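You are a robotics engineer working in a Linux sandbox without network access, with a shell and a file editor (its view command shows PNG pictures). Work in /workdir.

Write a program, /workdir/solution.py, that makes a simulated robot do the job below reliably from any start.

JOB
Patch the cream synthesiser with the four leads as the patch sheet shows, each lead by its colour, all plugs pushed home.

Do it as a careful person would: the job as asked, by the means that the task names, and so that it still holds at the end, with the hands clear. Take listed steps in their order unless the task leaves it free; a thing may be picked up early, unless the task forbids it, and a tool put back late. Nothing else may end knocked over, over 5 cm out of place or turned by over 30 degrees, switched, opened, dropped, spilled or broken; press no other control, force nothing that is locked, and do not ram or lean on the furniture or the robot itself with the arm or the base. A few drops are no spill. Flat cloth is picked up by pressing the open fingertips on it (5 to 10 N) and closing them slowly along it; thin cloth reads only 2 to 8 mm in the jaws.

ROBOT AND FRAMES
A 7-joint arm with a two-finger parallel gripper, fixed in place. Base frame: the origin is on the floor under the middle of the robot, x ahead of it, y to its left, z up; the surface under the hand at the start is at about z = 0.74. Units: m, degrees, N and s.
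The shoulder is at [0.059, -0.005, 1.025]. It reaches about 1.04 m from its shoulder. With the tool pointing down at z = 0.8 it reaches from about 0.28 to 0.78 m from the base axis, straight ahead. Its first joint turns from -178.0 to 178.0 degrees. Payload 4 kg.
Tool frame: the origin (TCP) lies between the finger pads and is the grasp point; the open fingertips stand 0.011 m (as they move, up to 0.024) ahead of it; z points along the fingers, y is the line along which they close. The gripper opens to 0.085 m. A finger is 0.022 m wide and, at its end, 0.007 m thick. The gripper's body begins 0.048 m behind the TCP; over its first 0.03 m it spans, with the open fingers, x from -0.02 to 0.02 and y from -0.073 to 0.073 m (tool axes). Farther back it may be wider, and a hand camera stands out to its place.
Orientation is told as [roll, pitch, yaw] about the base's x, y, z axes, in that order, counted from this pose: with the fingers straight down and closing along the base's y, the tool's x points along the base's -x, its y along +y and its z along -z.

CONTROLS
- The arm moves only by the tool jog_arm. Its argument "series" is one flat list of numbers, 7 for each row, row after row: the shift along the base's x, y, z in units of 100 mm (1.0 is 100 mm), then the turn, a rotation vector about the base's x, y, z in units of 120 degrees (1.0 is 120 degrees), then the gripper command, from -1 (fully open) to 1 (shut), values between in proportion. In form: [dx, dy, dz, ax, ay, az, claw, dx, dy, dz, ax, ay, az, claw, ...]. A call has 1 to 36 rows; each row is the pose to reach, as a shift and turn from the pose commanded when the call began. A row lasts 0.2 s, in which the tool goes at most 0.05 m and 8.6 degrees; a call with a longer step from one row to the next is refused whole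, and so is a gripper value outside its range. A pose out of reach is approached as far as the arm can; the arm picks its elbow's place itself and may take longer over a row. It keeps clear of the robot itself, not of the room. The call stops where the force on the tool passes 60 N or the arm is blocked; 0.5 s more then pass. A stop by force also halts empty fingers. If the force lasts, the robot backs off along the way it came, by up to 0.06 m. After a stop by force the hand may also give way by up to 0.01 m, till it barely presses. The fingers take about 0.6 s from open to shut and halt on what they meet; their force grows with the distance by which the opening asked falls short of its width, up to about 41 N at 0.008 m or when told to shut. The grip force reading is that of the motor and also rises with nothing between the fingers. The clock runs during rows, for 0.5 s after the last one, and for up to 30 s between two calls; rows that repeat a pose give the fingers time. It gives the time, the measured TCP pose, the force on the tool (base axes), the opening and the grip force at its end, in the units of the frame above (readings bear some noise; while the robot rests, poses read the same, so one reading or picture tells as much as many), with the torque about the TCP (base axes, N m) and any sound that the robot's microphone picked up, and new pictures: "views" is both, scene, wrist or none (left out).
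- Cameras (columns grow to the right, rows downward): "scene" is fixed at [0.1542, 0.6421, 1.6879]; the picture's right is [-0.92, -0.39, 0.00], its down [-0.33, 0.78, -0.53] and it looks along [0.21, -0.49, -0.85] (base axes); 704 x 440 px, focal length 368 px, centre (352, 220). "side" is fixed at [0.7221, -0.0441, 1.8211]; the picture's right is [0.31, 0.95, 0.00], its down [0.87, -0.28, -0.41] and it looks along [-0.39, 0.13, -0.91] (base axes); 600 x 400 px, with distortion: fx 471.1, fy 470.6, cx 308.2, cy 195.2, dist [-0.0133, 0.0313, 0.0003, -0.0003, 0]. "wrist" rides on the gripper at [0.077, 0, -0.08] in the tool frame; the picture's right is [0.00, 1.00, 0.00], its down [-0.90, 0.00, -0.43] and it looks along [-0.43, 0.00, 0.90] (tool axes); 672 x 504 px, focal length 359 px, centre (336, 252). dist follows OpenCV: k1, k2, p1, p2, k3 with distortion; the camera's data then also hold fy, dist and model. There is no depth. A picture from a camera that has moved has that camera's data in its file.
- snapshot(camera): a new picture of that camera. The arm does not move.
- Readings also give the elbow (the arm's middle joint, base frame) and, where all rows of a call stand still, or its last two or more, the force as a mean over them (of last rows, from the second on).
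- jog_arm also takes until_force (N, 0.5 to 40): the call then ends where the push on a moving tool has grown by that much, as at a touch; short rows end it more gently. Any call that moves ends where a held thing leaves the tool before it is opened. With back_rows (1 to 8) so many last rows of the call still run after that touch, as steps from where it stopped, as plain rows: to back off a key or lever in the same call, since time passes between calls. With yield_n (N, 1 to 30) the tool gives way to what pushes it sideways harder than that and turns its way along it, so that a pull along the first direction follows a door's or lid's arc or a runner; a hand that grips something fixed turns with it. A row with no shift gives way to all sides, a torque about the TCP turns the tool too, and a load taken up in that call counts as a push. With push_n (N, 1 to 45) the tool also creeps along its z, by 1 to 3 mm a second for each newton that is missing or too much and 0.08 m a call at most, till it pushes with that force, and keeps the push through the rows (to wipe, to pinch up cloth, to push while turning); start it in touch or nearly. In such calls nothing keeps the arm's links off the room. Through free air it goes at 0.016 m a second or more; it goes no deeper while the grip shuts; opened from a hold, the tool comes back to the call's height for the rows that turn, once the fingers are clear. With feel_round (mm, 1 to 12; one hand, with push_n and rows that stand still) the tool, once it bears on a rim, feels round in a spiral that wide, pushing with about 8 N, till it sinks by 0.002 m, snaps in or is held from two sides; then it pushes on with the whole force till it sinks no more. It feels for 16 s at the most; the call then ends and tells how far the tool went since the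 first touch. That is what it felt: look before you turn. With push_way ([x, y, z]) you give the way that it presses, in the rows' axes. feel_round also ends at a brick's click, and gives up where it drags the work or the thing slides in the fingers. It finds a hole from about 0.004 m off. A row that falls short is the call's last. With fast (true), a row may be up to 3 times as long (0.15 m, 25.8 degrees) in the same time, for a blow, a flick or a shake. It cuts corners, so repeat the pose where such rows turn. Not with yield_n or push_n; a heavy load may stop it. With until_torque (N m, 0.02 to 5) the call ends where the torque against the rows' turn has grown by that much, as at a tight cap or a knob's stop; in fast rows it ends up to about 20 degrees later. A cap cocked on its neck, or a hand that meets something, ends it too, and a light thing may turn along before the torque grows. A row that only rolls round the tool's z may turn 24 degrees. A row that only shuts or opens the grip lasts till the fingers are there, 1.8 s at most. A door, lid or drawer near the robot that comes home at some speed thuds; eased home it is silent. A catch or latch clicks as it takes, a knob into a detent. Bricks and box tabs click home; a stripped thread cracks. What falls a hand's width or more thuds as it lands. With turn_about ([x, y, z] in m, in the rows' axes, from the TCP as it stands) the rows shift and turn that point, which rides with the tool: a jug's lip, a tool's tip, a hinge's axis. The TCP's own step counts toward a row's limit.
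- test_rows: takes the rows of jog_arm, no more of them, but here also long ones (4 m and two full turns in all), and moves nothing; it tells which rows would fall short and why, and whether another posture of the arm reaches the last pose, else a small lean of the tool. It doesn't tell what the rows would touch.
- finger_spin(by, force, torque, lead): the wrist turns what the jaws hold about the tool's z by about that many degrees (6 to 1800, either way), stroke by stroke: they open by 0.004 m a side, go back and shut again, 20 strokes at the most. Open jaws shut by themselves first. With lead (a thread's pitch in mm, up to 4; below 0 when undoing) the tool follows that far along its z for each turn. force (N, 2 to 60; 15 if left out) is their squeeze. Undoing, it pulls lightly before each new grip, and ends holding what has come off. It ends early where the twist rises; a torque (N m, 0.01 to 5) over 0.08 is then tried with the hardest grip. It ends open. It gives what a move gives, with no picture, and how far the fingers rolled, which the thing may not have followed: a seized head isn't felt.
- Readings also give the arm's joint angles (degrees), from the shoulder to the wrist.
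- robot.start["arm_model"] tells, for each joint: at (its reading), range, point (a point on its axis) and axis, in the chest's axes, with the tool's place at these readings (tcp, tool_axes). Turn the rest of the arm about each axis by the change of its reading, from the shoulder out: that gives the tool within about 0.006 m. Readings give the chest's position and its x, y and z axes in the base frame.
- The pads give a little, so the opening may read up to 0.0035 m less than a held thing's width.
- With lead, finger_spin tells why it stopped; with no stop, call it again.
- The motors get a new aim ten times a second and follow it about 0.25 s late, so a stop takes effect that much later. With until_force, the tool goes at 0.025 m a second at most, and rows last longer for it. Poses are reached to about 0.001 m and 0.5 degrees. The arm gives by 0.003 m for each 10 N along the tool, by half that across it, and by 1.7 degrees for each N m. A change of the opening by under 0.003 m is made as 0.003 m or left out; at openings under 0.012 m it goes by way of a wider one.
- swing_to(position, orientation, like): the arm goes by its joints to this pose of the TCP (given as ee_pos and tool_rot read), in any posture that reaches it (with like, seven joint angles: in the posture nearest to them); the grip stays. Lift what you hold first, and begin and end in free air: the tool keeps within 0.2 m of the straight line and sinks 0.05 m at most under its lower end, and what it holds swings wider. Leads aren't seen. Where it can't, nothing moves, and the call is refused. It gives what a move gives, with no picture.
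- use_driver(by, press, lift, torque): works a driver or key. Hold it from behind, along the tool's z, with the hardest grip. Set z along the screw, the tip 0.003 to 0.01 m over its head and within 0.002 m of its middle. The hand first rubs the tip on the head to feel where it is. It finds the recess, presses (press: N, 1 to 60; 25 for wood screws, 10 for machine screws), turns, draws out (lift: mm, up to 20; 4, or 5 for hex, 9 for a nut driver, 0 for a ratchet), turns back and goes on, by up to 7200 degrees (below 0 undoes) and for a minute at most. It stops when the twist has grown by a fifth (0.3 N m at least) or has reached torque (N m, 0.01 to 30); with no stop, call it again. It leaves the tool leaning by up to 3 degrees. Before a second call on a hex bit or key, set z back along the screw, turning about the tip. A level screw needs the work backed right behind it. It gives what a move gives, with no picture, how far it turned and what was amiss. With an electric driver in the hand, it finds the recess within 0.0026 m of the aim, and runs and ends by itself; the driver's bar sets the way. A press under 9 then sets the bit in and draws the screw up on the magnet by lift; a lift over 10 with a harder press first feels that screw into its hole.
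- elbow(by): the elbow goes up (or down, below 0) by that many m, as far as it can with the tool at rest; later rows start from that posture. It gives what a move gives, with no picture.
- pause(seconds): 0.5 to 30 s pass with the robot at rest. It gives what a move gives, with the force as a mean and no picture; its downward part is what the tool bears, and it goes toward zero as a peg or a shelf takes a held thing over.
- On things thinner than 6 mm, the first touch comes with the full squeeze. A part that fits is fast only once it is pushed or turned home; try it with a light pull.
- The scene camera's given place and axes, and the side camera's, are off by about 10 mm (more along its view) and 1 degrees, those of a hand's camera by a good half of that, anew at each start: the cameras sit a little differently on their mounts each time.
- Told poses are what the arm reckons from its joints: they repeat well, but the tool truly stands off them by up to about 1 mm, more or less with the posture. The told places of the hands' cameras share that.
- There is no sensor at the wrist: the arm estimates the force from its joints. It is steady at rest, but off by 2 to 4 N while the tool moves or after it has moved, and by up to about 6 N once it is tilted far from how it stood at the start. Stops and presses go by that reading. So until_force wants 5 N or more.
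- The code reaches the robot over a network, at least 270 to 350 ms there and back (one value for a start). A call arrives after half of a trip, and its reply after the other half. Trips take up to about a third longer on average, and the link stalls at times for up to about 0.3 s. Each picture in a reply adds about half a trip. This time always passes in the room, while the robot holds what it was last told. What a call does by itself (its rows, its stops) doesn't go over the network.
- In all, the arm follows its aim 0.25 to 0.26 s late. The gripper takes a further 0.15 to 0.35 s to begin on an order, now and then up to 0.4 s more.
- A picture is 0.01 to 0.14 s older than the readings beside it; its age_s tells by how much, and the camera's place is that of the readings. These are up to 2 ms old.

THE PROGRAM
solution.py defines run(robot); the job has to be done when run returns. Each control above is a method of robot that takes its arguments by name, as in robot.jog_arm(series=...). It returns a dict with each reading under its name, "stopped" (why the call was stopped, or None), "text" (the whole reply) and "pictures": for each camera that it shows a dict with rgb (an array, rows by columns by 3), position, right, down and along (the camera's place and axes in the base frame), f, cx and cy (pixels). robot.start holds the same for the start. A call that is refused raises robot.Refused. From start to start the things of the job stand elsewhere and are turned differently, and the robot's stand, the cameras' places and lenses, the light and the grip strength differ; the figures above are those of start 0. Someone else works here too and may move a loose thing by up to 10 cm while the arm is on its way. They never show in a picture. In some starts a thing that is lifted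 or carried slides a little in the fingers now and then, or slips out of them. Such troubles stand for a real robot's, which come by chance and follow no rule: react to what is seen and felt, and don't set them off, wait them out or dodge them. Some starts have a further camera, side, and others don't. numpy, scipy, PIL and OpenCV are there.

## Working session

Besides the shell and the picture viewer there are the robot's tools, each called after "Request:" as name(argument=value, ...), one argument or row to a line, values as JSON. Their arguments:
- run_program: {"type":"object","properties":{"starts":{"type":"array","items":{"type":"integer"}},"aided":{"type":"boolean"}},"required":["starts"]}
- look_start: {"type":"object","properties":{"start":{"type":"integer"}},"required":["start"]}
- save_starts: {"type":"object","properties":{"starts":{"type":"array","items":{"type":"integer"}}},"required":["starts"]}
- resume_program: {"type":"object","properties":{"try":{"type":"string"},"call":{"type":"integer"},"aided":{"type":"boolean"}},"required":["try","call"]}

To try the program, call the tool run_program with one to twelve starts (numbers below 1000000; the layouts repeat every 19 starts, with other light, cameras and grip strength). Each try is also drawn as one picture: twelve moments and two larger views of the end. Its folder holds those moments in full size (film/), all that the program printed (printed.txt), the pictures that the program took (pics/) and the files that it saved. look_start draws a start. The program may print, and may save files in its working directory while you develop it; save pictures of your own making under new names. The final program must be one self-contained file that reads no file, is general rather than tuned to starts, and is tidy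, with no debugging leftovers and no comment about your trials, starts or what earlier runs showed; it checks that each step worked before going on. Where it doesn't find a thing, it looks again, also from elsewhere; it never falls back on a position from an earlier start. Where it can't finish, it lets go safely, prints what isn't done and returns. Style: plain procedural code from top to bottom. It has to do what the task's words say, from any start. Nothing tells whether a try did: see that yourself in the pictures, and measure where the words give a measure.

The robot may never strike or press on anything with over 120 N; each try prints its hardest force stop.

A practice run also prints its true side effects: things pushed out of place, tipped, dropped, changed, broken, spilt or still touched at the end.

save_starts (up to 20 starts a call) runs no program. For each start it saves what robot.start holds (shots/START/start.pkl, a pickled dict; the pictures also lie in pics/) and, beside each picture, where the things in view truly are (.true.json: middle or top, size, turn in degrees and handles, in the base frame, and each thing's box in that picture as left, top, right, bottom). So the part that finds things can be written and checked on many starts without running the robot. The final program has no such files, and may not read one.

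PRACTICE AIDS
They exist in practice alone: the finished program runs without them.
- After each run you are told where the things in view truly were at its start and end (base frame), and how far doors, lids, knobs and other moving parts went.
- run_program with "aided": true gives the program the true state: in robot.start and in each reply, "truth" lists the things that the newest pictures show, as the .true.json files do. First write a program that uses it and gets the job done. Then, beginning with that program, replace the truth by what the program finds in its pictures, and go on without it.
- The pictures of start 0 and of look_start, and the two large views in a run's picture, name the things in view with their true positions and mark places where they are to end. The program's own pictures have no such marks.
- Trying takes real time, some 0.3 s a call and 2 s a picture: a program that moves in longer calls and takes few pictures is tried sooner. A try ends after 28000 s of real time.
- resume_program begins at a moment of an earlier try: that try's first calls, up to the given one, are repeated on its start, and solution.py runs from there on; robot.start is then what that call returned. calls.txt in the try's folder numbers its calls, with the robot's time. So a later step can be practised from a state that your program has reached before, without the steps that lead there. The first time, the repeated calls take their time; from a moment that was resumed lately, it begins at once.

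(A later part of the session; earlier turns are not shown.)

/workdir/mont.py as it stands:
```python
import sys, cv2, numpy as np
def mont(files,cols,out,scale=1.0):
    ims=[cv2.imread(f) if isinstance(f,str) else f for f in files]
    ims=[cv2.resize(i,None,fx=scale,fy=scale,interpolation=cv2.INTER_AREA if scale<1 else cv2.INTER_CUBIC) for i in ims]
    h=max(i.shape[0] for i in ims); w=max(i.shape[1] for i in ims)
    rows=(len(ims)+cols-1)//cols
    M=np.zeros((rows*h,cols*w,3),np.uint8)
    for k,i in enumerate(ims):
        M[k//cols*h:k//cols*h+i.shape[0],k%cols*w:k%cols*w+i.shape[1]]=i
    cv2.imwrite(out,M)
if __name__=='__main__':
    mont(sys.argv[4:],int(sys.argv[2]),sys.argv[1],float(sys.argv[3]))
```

View /workdir/v/a.png

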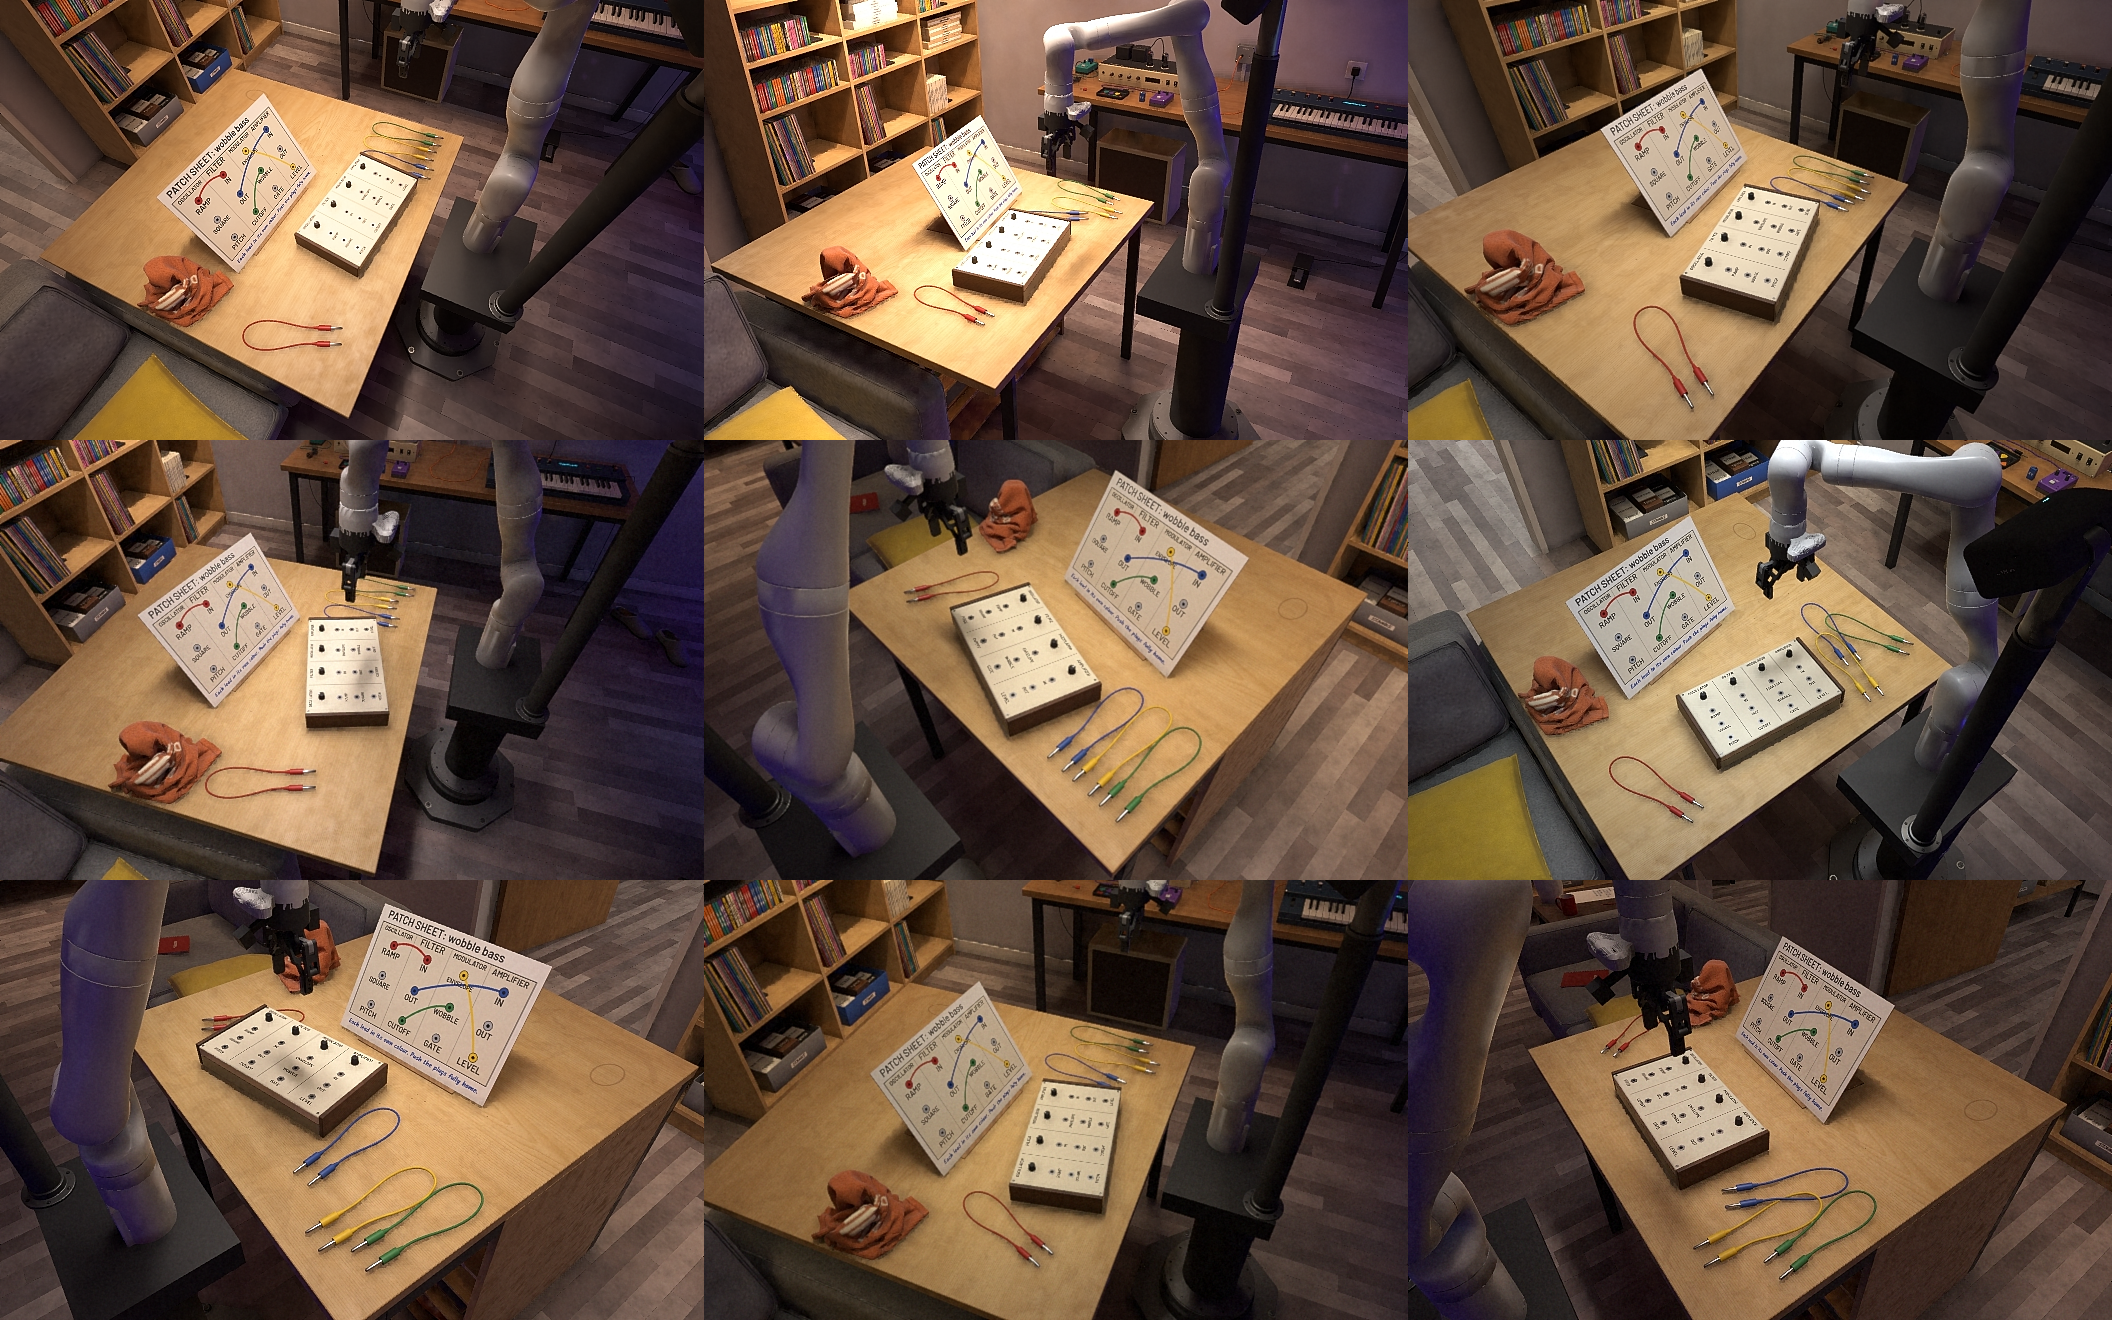

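View /workdir/v/b.png

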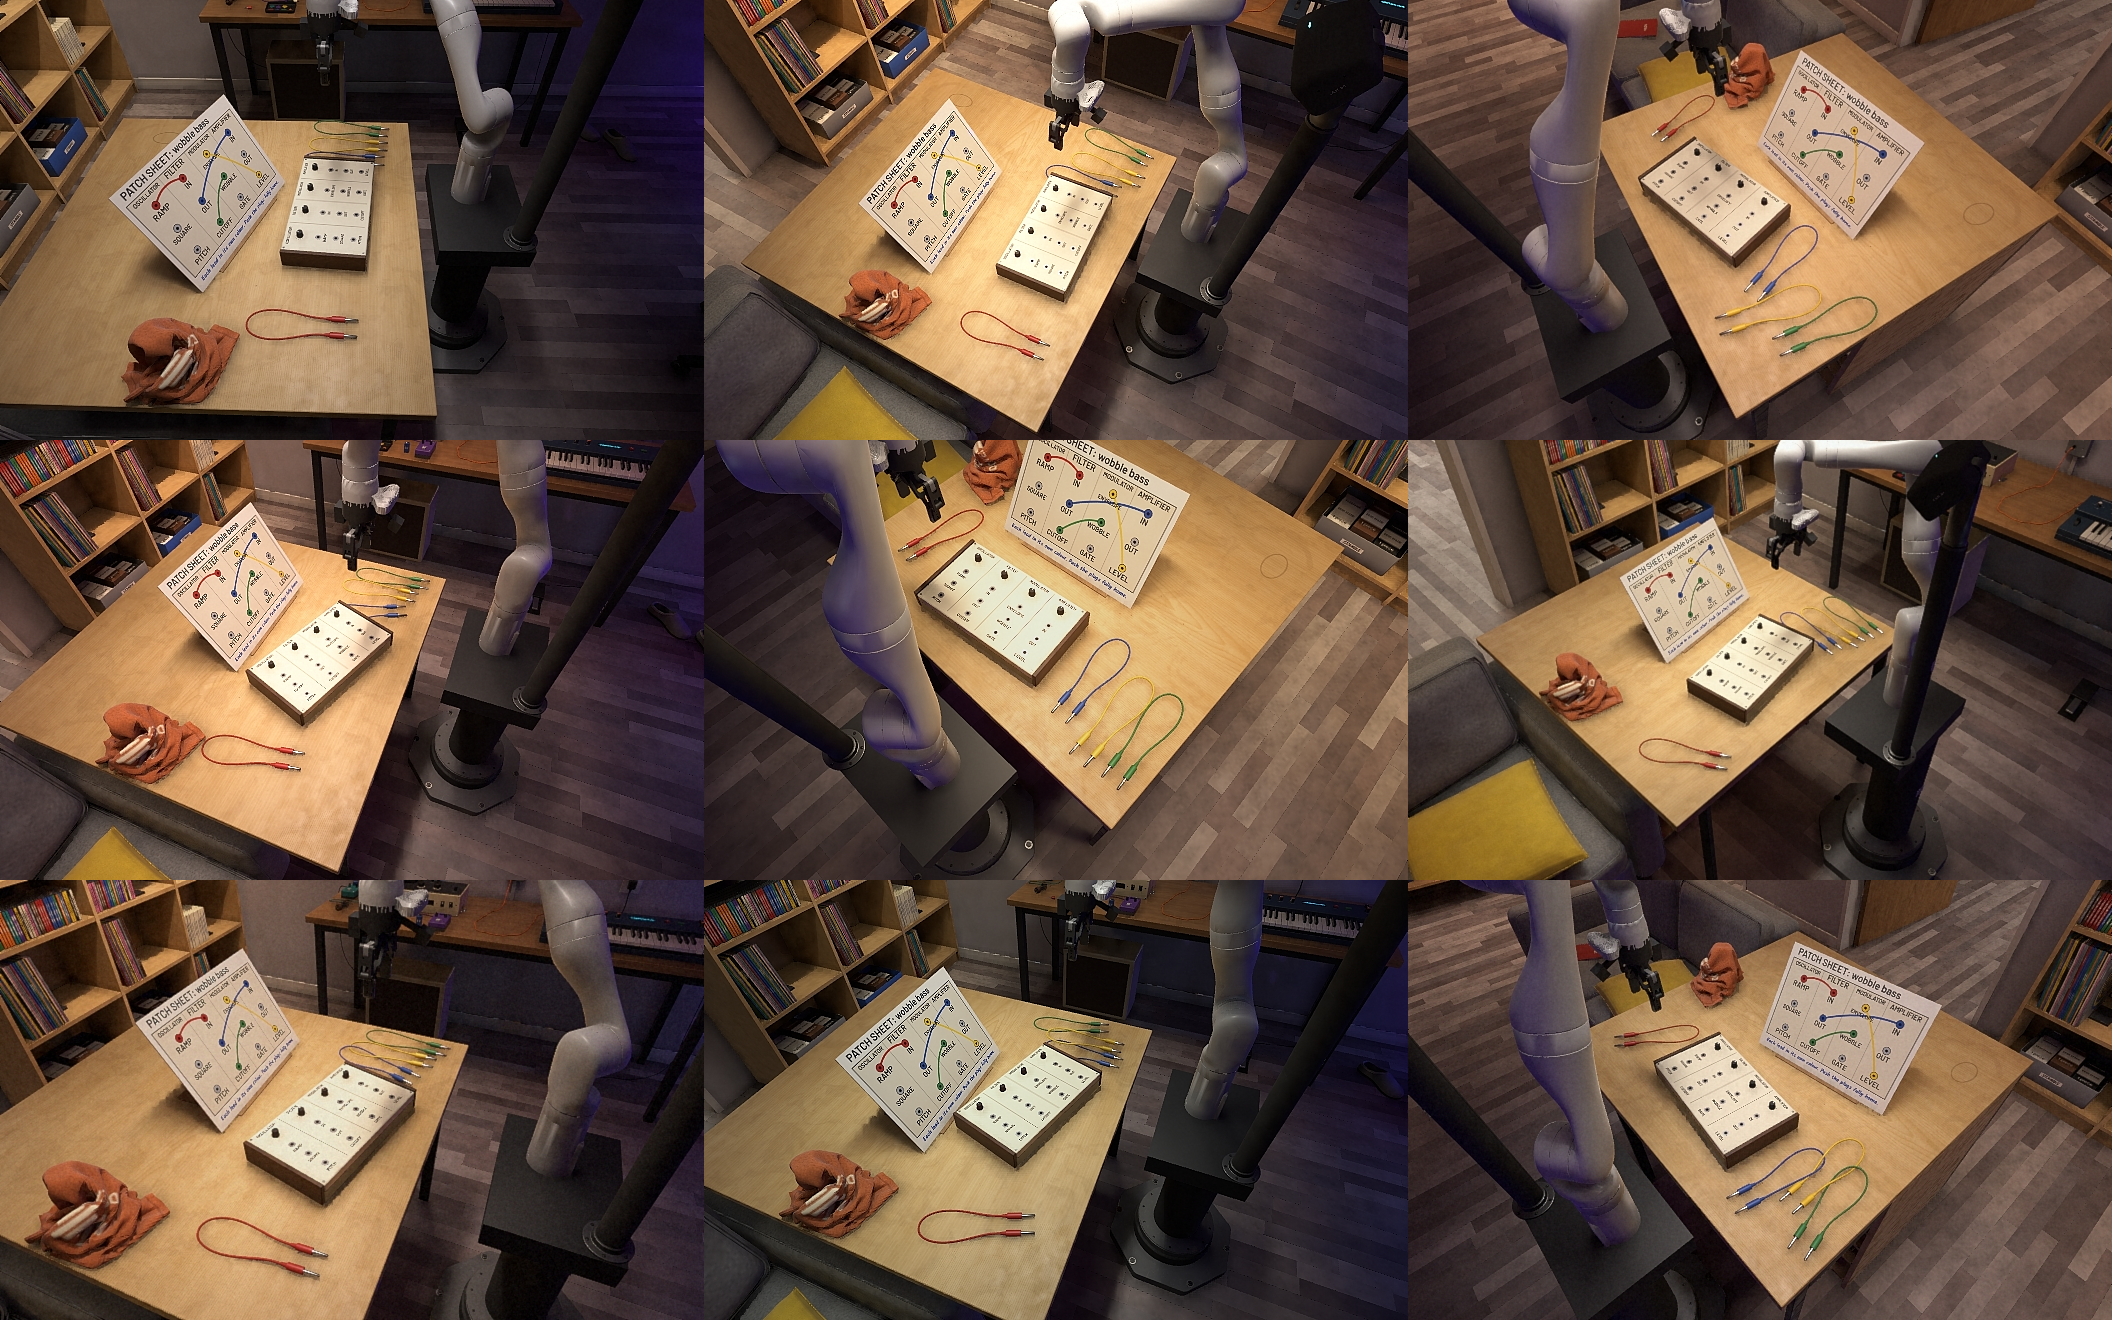

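View /workdir/v/c.png

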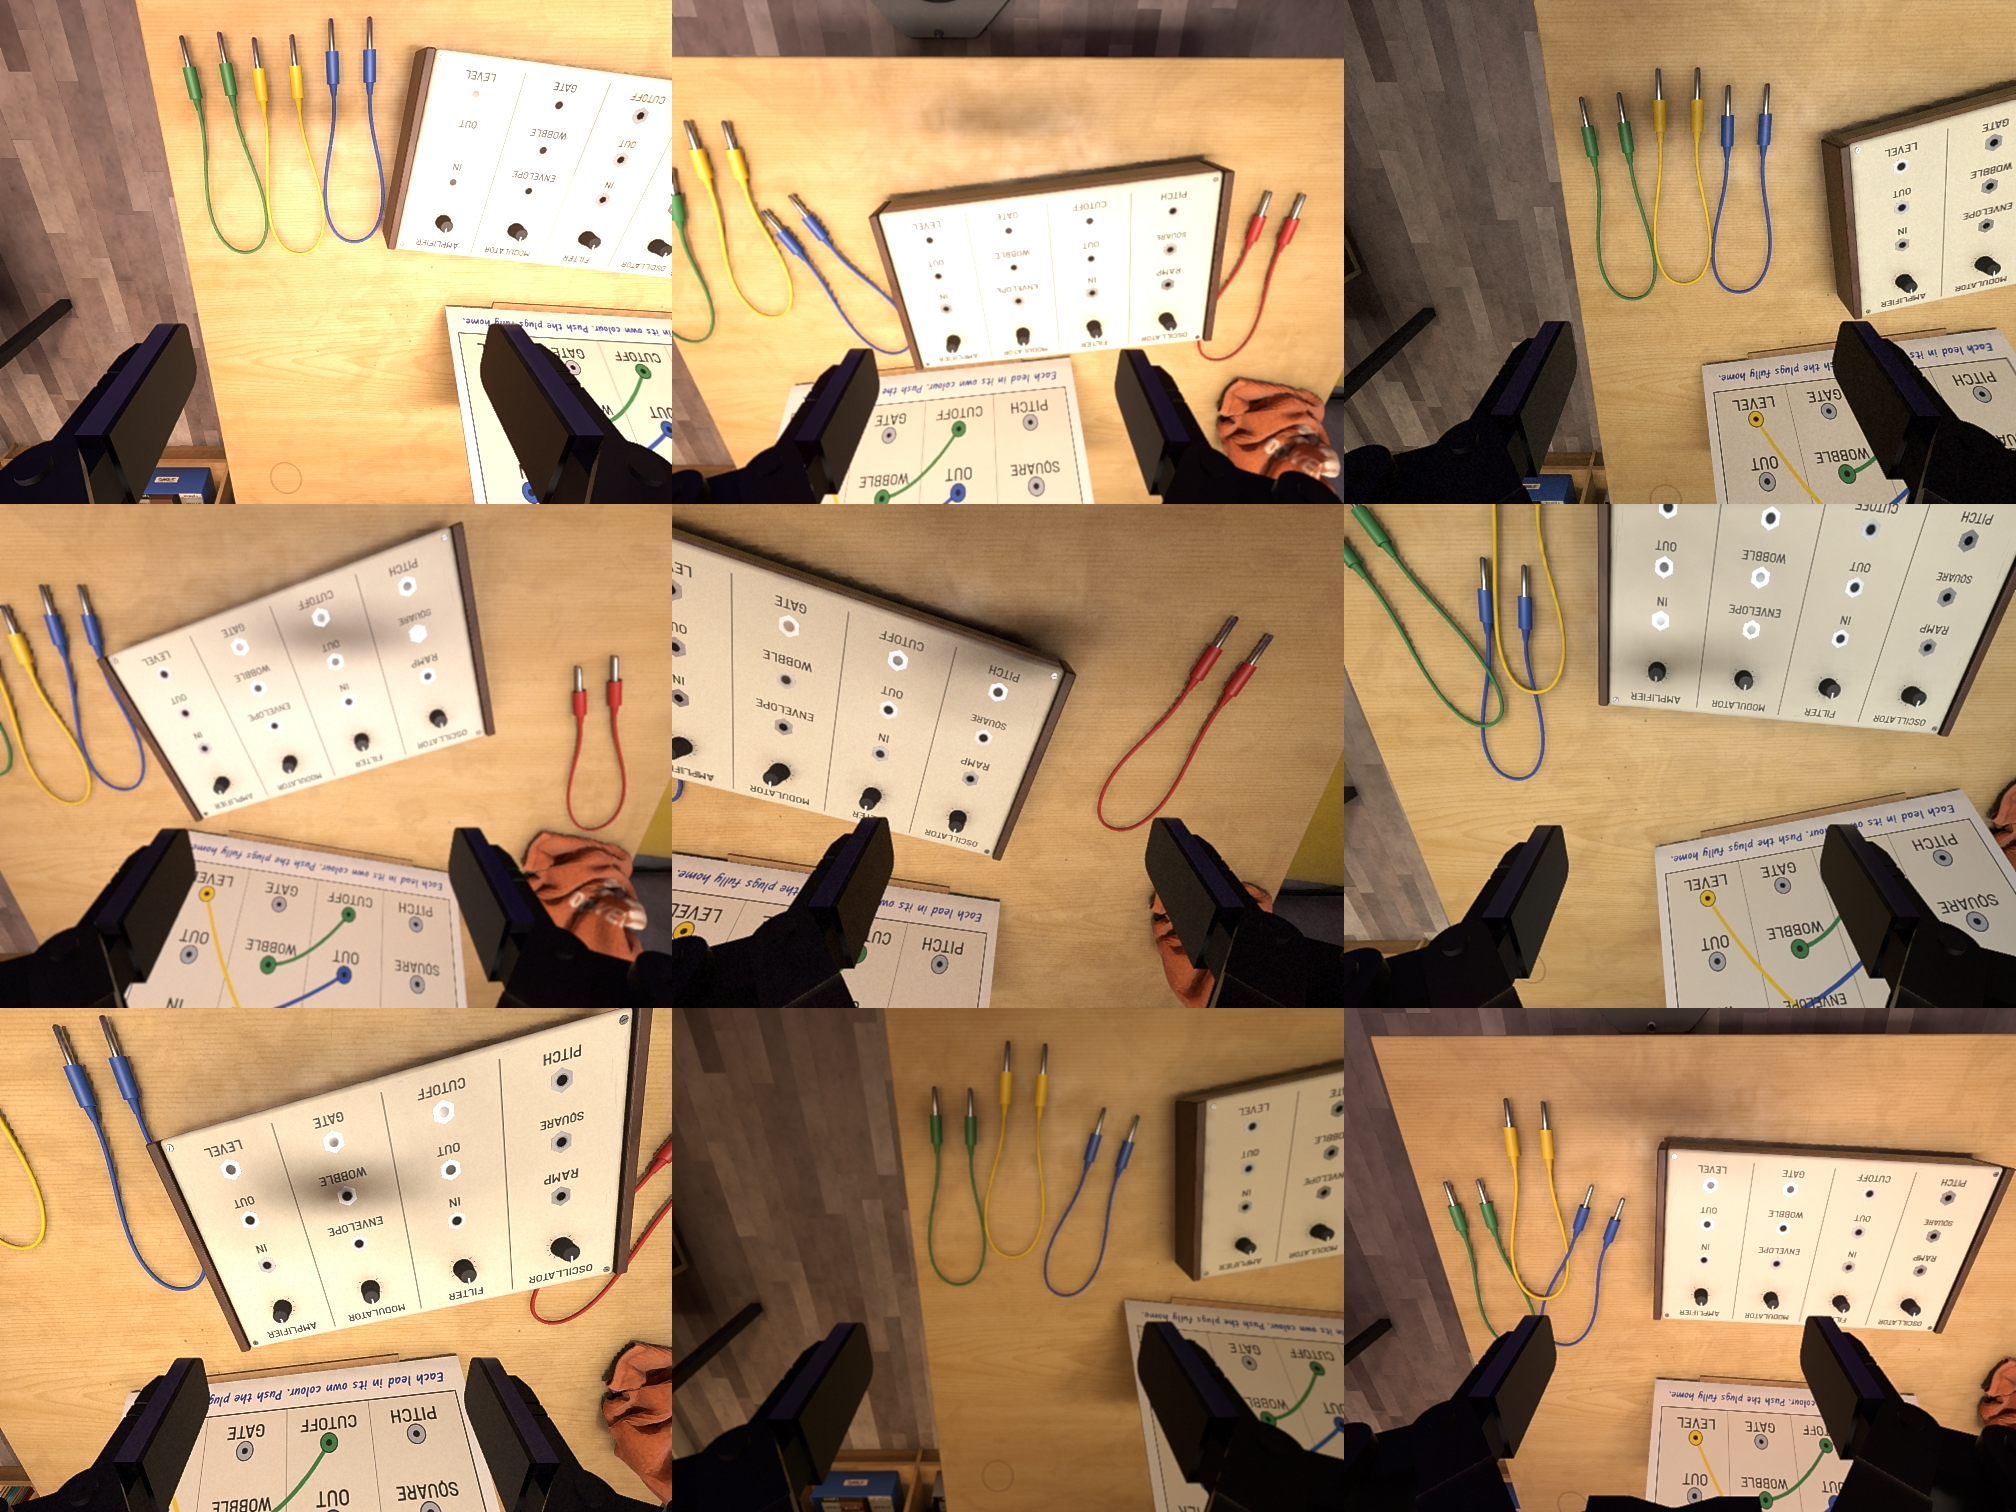

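```bash
cd /workdir; cat > base.py <<'E'
import numpy as np, cv2, pickle, time
from scipy.spatial.transform import Rotation as Rot
R0=np.diag([-1.,1.,-1.])
def rot_of(rpy): return Rot.from_euler('xyz',rpy,degrees=True).as_matrix()@R0
def rpy_of(R): return Rot.from_matrix(R@R0.T).as_euler('xyz',degrees=True)
class S: pass
def init(robot):
    S.r=robot; S.last=robot.start; S.p=np.array(robot.start['ee_pos']); S.R=rot_of(robot.start['tool_rot']); S.g=-1.; S.log=[]
def claw(gap): return float(np.clip(1-2*gap/0.085,-1,1))
def show(r,tag=''):
    print(tag,'t',r['time_s'],'p',r['ee_pos'],'rot',r['tool_rot'],'F',r['force'],'T',r['ft_torque'],'gap',r['finger_gap'],'gf',r['grasp_force'],'q',r['joint angles'],'stopped',r['stopped'])
def keep(r,tag=''):
    S.last=r; S.log.append((tag,{k:v for k,v in r.items()})); show(r,tag)
    return r
def go(p=None,R=None,g=None,step=0.04,ang=8.0,views='none',hold=0,tag='',**kw):
    p=S.p if p is None else np.array(p,float); R=S.R if R is None else R
    if g is not None: S.g=g
    rv=Rot.from_matrix(R@S.R.T).as_rotvec(degrees=True); d=p-S.p
    n=max(1,int(np.ceil(max(np.linalg.norm(d)/step,np.linalg.norm(rv)/ang))))
    rows=[]
    for i in list(range(1,n+1))+[n]*hold: rows+=list(d*i/n*10)+list(rv*i/n/120)+[S.g]
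    r=S.r.jog_arm(series=[float(x) for x in rows],views=views,**kw)
    if r['stopped']:
        S.p=np.array(r['ee_pos']); S.R=rot_of(r['tool_rot']); print(r['text'])
    else: S.p=p; S.R=R
    return keep(r,tag)
def save(): pickle.dump(S.log,open('log.pkl','wb'))
E
cat > e1.py <<'E'
def run(robot):
    init(robot)
    r=go([0.42,0.064,1.02],rot_of([0,0,0]),views='both',hold=1); print(r['text']); print(r.keys()); print(r.get('truth'))
    go([0.42,0.064,0.97],rot_of([0,20,0]),views='wrist',hold=1)
    go([0.42,0.064,0.97],rot_of([0,0,60]),views='wrist',hold=1)
    go([0.42,0.064,0.97],rot_of([0,0,-60]),views='wrist',hold=1)
    go([0.42,0.10,0.86],rot_of([0,0,0]),views='wrist',hold=1)
    go([0.40,0.40,0.95],rot_of([0,0,0]),views='wrist',hold=1)
    go([0.36,0.43,0.80],rot_of([0,0,0]),views='both',hold=1,g=claw(0.03))
    go([0.36,0.43,0.80],rot_of([0,45,20]),views='both',hold=1,g=claw(0.014))
    go([0.27,0.45,1.25],rot_of([0,0,0]),views='both',hold=1)
    go([0.30,0.50,1.40],rot_of([0,-70,0]),views='both',hold=1)
    go([0.30,0.50,1.40],rot_of([-60,0,0]),views='both',hold=1)
    save()
E
cat base.py e1.py > solution.py
```

```text
(no output)
```

Request:
run_program(
  starts=[0],
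  aided=true,
)

```text
start 0: the program ran to its end; ended at 27 s after 11 calls; force stops 0; side effects: none; picture: runs/002_start0/film.png
truly, at the start (base frame, m): red patch lead middle [0.457, 0.488, 0.744]; red patch plug middle [0.344, 0.417, 0.747], turned 119.0 degrees; red patch plug middle [0.328, 0.454, 0.747], turned -72.0 degrees; blue patch lead middle [0.427, -0.171, 0.744]; blue patch plug middle [0.296, -0.196, 0.747], turned 102.0 degrees; blue patch plug middle [0.295, -0.156, 0.747], turned -94.0 degrees; yellow patch lead middle [0.444, -0.247, 0.744]; yellow patch plug middle [0.313, -0.276, 0.747], turned 106.0 degrees; yellow patch plug middle [0.31, -0.236, 0.747], turned -96.0 degrees; green patch lead middle [0.441, -0.321, 0.744]; green patch plug middle [0.311, -0.351, 0.747], turned 103.0 degrees; green patch plug middle [0.308, -0.311, 0.747], turned -101.0 degrees; patch synthesiser amplifier knob middle [0.463, -0.07, 0.807], turned to 135.0 degrees (shut 0.0, open 270.0); patch synthesiser modulator knob middle [0.473, 0.014, 0.807], turned to 135.0 degrees (shut 0.0, open 270.0); patch synthesiser middle [0.415, 0.064, 0.77], turned -97.0 degrees; patch synthesiser filter knob middle [0.483, 0.098, 0.807], turned to 135.0 degrees (shut 0.0, open 270.0)
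truly, at the end (base frame, m): red patch lead middle [0.457, 0.488, 0.744]; red patch plug middle [0.344, 0.417, 0.747], turned 119.0 degrees; red patch plug middle [0.328, 0.454, 0.747], turned -72.0 degrees; blue patch lead middle [0.427, -0.171, 0.744]; blue patch plug middle [0.296, -0.196, 0.747], turned 102.0 degrees; blue patch plug middle [0.295, -0.156, 0.747], turned -94.0 degrees; yellow patch lead middle [0.444, -0.247, 0.744]; yellow patch plug middle [0.313, -0.276, 0.747], turned 106.0 degrees; yellow patch plug middle [0.31, -0.236, 0.747], turned -96.0 degrees; green patch lead middle [0.441, -0.321, 0.744]; green patch plug middle [0.311, -0.351, 0.747], turned 103.0 degrees; green patch plug middle [0.308, -0.311, 0.747], turned -101.0 degrees; patch synthesiser oscillator knob middle [0.493, 0.183, 0.807], turned to 135.0 degrees (shut 0.0, open 270.0); patch synthesiser filter knob middle [0.483, 0.098, 0.807], turned to 135.0 degrees (shut 0.0, open 270.0); orange band t-shirt middle [0.744, 0.495, 0.78], its own corners (two of the hem, then the upper outer ends) [[0.746, 0.425, 0.741], [0.712, 0.504, 0.742], [0.841, 0.506, 0.741], [0.674, 0.437, 0.741]], the middle of its top edge [0.801, 0.567, 0.749], 16% lying open; patch synthesiser middle [0.415, 0.064, 0.77], turned -97.0 degrees
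truly, parts that move: patch synthesiser amplifier knob turns from 0 (shut) to 270 (open) degrees: 135 at the start, 135 to 135 on the way, 135 at the end; patch synthesiser modulator knob turns from 0 (shut) to 270 (open) degrees: 135 at the start, 135 to 135 on the way, 135 at the end; patch synthesiser filter knob turns from 0 (shut) to 270 (open) degrees: 135 at the start, 135 to 135 on the way, 135 at the end; patch synthesiser oscillator knob turns from 0 (shut) to 270 (open) degrees: 135 at the start, 135 to 135 on the way, 135 at the end
: [0.0, 0.0, -1.0], 'pivot': [0.483, 0.098, 0.798], 'now': 135.0, 'shut_open': [0.0, 270.0]}, {'name': 'patch synthesiser modulator knob', 'centre': [0.473, 0.014, 0.807], 'handles': [[0.473, 0.014, 0.808]], 'moves': 'turns', 'axis': [0.0, 0.0, -1.0], 'pivot': [0.473, 0.014, 0.798], 'now': 135.0, 'shut_open': [0.0, 270.0]}, {'name': 'patch synthesiser', 'centre': [0.415, 0.064, 0.77], 'size': [0.37, 0.21, 0.061], 'yaw': -97.0, 'tilt': 0, 'foot_top_z': [0.74, 0.801]}, {'name': 'patch synthesiser oscillator knob', 'centre': [0.493, 0.183, 0.807], 'handles': [[0.493, 0.183, 0.808]], 'moves': 'turns', 'axis': [0.0, 0.0, -1.0], 'pivot': [0.493, 0.183, 0.798], 'now': 135.0, 'shut_open': [0.0, 270.0]}]
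 t 4.8 p [0.4202, 0.0644, 0.9697] rot [0.1, 20.0, 0.3] F [-0.8, -1.8, 0.5] T [0.23, -0.16, -0.1] gap 0.0851 gf 0.2 q [39.9, 33.1, 51.6, 91.1, -21.5, 88.4, -163.9] stopped None
 t 7.6 p [0.42, 0.064, 0.9703] rot [0.1, -0.2, 60.0] F [-0.2, 1.8, -1.0] T [-0.35, 0.0, -0.1] gap 0.0851 gf 0.0 q [42.3, 14.3, 40.4, 108.1, -10.7, 61.3, -117.6] stopped None
 t 11.9 p [0.4201, 0.0637, 0.9696] rot [-0.1, -0.1, -60.0] F [-0.6, 0.0, 0.3] T [-0.18, 0.02, 0.01] gap 0.0851 gf 0.0 q [56.6, 70.9, 124.4, 108.5, -58.3, 113.6, -175.4] stopped None
 t 14.7 p [0.4201, 0.1004, 0.8599] rot [0.0, 0.1, -0.1] F [-0.5, 0.9, 0.7] T [-0.16, -0.07, -0.04] gap 0.0851 gf 0.0 q [65.3, 70.8, 104.4, 117.4, -66.3, 93.3, -124.8] stopped None
 t 17.4 p [0.4006, 0.3874, 0.9462] rot [-0.1, -0.3, 0.3] F [-0.2, 0.0, -1.0] T [-0.12, -0.03, -0.01] gap 0.0851 gf 0.1 q [83.9, 76.8, 116.7, 82.3, -79.0, 117.4, -175.4] stopped None
 t 19.3 p [0.3834, 0.3989, 0.8879] rot [-0.1, -0.1, 0.6] F [0.6, -0.3, 0.8] T [-0.01, 0.14, 0.05] gap 0.0303 gf 0.1 q [86.4, 84.7, 117.3, 87.7, -85.0, 117.3, -175.5] stopped None
 t 21.3 p [0.3829, 0.3975, 0.8879] rot [-1.6, 19.1, 8.9] F [-0.4, -0.7, 1.6] T [-0.07, -0.04, -0.01] gap 0.0144 gf 0.1 q [75.8, 73.3, 92.8, 68.7, -72.2, 117.4, -175.5] stopped None
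 t 22.7 p [0.3772, 0.3961, 0.9153] rot [-1.3, 16.0, 7.9] F [-0.7, 0.8, 0.6] T [-0.09, -0.11, 0.07] gap 0.0144 gf 0.0 q [78.4, 71.0, 96.3, 71.4, -71.1, 117.5, -175.4] stopped None
 t 25.3 p [0.397, 0.4285, 1.0152] rot [-8.0, -30.3, 9.2] F [-0.3, 2.5, -2.4] T [-0.4, -0.22, -0.34] gap 0.0144 gf 0.0 q [91.4, 90.6, 148.2, 86.7, -87.8, 117.3, -175.5] stopped None
 t 26.7 p [0.3967, 0.4269, 1.015] rot [-8.9, -29.2, 9.6] F [0.3, 2.1, -1.9] T [-0.22, -0.11, -0.33] gap 0.0144 gf 0.0 q [91.1, 90.1, 147.7, 85.6, -87.2, 117.9, -175.1] stopped None
```

```bash
cd /workdir; ls -R runs/002_start0; cat runs/002_start0/calls.txt | cut -c1-300; head -30 runs/002_start0/printed.txt | cut -c1-600; python3 - <<'E'
import pickle
L=pickle.load(open('runs/002_start0/log.pkl','rb'))
for t,r in L[5:7]: print(r['text']); print(r.keys())
E
python3 mont.py v/a.png 3 1 $(ls runs/002_start0/pics/*wrist.png | head -6)
```

```text
runs/002_start0:
calls.txt
film
film.png
log.pkl
pics
printed.txt
solution.py

runs/002_start0/film:
00_0s.png
01_3s.png
02_12s.png
03_12s.png
04_17s.png
05_19s.png
06_21s.png
07_23s.png
08_25s.png
09_25s.png
10_27s.png
11_27s.png

runs/002_start0/pics:
000_scene.json
000_scene.png
000_side.json
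000_side.png
000_wrist.json
000_wrist.png
001_scene.json
001_scene.png
001_wrist.json
001_wrist.png
002_wrist.json
002_wrist.png
003_wrist.json
003_wrist.png
004_wrist.json
004_wrist.png
006_wrist.json
006_wrist.png
007_wrist.json
007_wrist.png
009_scene.json
009_scene.png
009_wrist.json
009_wrist.png
010_scene.json
010_scene.png
010_wrist.json
010_wrist.png
011_scene.json
011_scene.png
011_wrist.json
011_wrist.png
012_scene.json
012_scene.png
012_wrist.json
012_wrist.png
013_scene.json
013_scene.png
013_wrist.json
013_wrist.png
1 2.9 s jog_arm
2 4.8 s jog_arm
3 7.6 s jog_arm
4 11.9 s jog_arm
5 14.7 s jog_arm
6 17.4 s jog_arm
7 19.3 s jog_arm
8 21.3 s jog_arm
9 22.7 s jog_arm
10 25.3 s jog_arm
11 26.7 s jog_arm
 t 2.9 p [0.4196, 0.0642, 1.0197] rot [-0.1, 0.0, 0.0] F [0.7, 1.1, 0.1] T [-0.28, 0.01, 0.01] gap 0.0851 gf 0.0 q [56.9, 13.4, 58.3, 102.2, -12.0, 71.0, -175.4] stopped None
time_s: 2.9
ee_pos: [0.4196, 0.0642, 1.0197]
tool_rot: [-0.1, 0.0, 0.0]
force: [0.7, 1.1, 0.1]
ft_torque: [-0.28, 0.01, 0.01]
finger_gap: 0.0851
grasp_force: 0.0
joint angles: [56.9, 13.4, 58.3, 102.2, -12.0, 71.0, -175.4]
elbow: [0.1229, 0.082, 1.4329]
joints allow a turn about the tool's z of: [50.0, -360.0]
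chest position: [-0.0, 0.0001, 1.0246]
chest axes: [[1.0, 0.0, 0.0], [0.0, 1.0, 0.0], [0.0, 0.0, 1.0]]
dict_keys(['stopped', 'text', 'time_s', 'ee_pos', 'tool_rot', 'force', 'ft_torque', 'finger_gap', 'grasp_force', 'joint angles', 'elbow', "joints allow a turn about the tool's z of", 'chest position', 'chest axes', 'truth', 'pictures'])
[{'name': 'red patch lead', 'centre': [0.457, 0.488, 0.744], 'corners': [[0.36, 0.468, 0.747], [0.376, 0.431, 0.747], [0.535, 0.499, 0.742], [0.52, 0.536, 0.742]], 'top_z': 0.747}, {'name': 'red patch plug', 'centre': [0.344, 0.417, 0.747], 'size': [0.014, 0.014, 0.074], 'yaw': 119.0, 'tilt': 90, 'foot_top_z': [0.74, 0.754]}, {'name': 'red patch plug', 'centre': [0.328, 0.454, 0.747], 'size': [0.014, 0.014, 0.074], 'yaw': -72.0, 'tilt': 90, 'foot_top_z': [0.74, 0.754]}, {'name': 'blue patch lead', 'centre': [0.427, -0.171, 0.744], 'corners': [[0.33, -0.155, 0.747], [0.331, -0.195, 0.747], [0.5
 t 4.8 p [0.4202, 0.0644, 0.9697] rot [0.1, 20.0, 0.3] F [-0.8, -1.8, 0.5] T [0.23, -0.16, -0.1] gap 0.0851 gf 0.2 q [39.9, 33.1, 51.6, 91.1, -21.5, 88.4, -163.9] stopped None
 t 7.6 p [0.42, 0.064, 0.9703] rot [0.1, -0.2, 60.0] F [-0.2, 1.8, -1.0] T [-0.35, 0.0, -0.1] gap 0.0851 gf 0.0 q [42.3, 14.3, 40.4, 108.1, -10.7, 61.3, -117.6] stopped None
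 t 11.9 p [0.4201, 0.0637, 0.9696] rot [-0.1, -0.1, -60.0] F [-0.6, 0.0, 0.3] T [-0.18, 0.02, 0.01] gap 0.0851 gf 0.0 q [56.6, 70.9, 124.4, 108.5, -58.3, 113.6, -175.4] stopped None
 t 14.7 p [0.4201, 0.1004, 0.8599] rot [0.0, 0.1, -0.1] F [-0.5, 0.9, 0.7] T [-0.16, -0.07, -0.04] gap 0.0851 gf 0.0 q [65.3, 70.8, 104.4, 117.4, -66.3, 93.3, -124.8] stopped None
 t 17.4 p [0.4006, 0.3874, 0.9462] rot [-0.1, -0.3, 0.3] F [-0.2, 0.0, -1.0] T [-0.12, -0.03, -0.01] gap 0.0851 gf 0.1 q [83.9, 76.8, 116.7, 82.3, -79.0, 117.4, -175.4] stopped None
 t 19.3 p [0.3834, 0.3989, 0.8879] rot [-0.1, -0.1, 0.6] F [0.6, -0.3, 0.8] T [-0.01, 0.14, 0.05] gap 0.0303 gf 0.1 q [86.4, 84.7, 117.3, 87.7, -85.0, 117.3, -175.5] stopped None
 t 21.3 p [0.3829, 0.3975, 0.8879] rot [-1.6, 19.1, 8.9] F [-0.4, -0.7, 1.6] T [-0.07, -0.04, -0.01] gap 0.0144 gf 0.1 q [75.8, 73.3, 92.8, 68.7, -72.2, 117.4, -175.5] stopped None
 t 22.7 p [0.3772, 0.3961, 0.9153] rot [-1.3, 16.0, 7.9] F [-0.7, 0.8, 0.6] T [-0.09, -0.11, 0.07] gap 0.0144 gf 0.0 q [78.4, 71.0, 96.3, 71.4, -71.1, 117.5, -175.4] stopped None
 t 25.3 p [0.397, 0.4285, 1.0152] rot [-8.0, -30.3, 9.2] F [-0.3, 2.5, -2.4] T [-0.4, -0.22, -0.34] gap 0.0144 gf 0.0 q [91.4, 90.6, 148.2, 86.7, -87.8, 117.3, -175.5] stopped None
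 t 26.7 p [0.3967, 0.4269, 1.015] rot [-8.9, -29.2, 9.6] F [0.3, 2.1, -1.9] T [-0.22, -0.11, -0.33] gap 0.0144 gf 0.0 q [91.1, 90.1, 147.7, 85.6, -87.2, 117.9, -175.1] stopped None
time_s: 17.4
ee_pos: [0.4006, 0.3874, 0.9462]
tool_rot: [-0.1, -0.3, 0.3]
force: [-0.2, 0.0, -1.0]
ft_torque: [-0.12, -0.03, -0.01]
finger_gap: 0.0851
grasp_force: 0.1
joint angles: [83.9, 76.8, 116.7, 82.3, -79.0, 117.4, -175.4]
elbow: [0.118, 0.4071, 1.116]
out of reach, approached as far as the arm can: row 8 (row 8: joint 6, 7 at its end (1 is at the shoulder); short by 0.014 m and 0.0 degrees)
joints allow a turn about the tool's z of: [0.0, -360.0]
chest position: [-0.0, 0.0001, 1.0246]
chest axes: [[1.0, 0.0001, 0.0], [-0.0001, 1.0, 0.0], [0.0, 0.0, 1.0]]
dict_keys(['stopped', 'text', 'time_s', 'ee_pos', 'tool_rot', 'force', 'ft_torque', 'finger_gap', 'grasp_force', 'joint angles', 'elbow', 'out of reach, approached as far as the arm can', "joints allow a turn about the tool's z of", 'chest position', 'chest axes', 'truth', 'pictures'])
time_s: 19.3
ee_pos: [0.3834, 0.3989, 0.8879]
tool_rot: [-0.1, -0.1, 0.6]
force: [0.6, -0.3, 0.8]
ft_torque: [-0.01, 0.14, 0.05]
finger_gap: 0.0303
grasp_force: 0.1
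joint angles: [86.4, 84.7, 117.3, 87.7, -85.0, 117.3, -175.5]
elbow: [0.1008, 0.418, 1.058]
out of reach, approached as far as the arm can: row 2 (row 2: joint 6, 7 at its end (1 is at the shoulder); short by 0.017 m and 0.0 degrees)
joints allow a turn about the tool's z of: [0.0, -350.0]
chest position: [-0.0, 0.0001, 1.0246]
chest axes: [[1.0, 0.0, 0.0], [0.0, 1.0, 0.0], [0.0, 0.0, 1.0]]
dict_keys(['stopped', 'text', 'time_s', 'ee_pos', 'tool_rot', 'force', 'ft_torque', 'finger_gap', 'grasp_force', 'joint angles', 'elbow', 'out of reach, approached as far as the arm can', "joints allow a turn about the tool's z of", 'chest position', 'chest axes', 'truth', 'pictures'])
```

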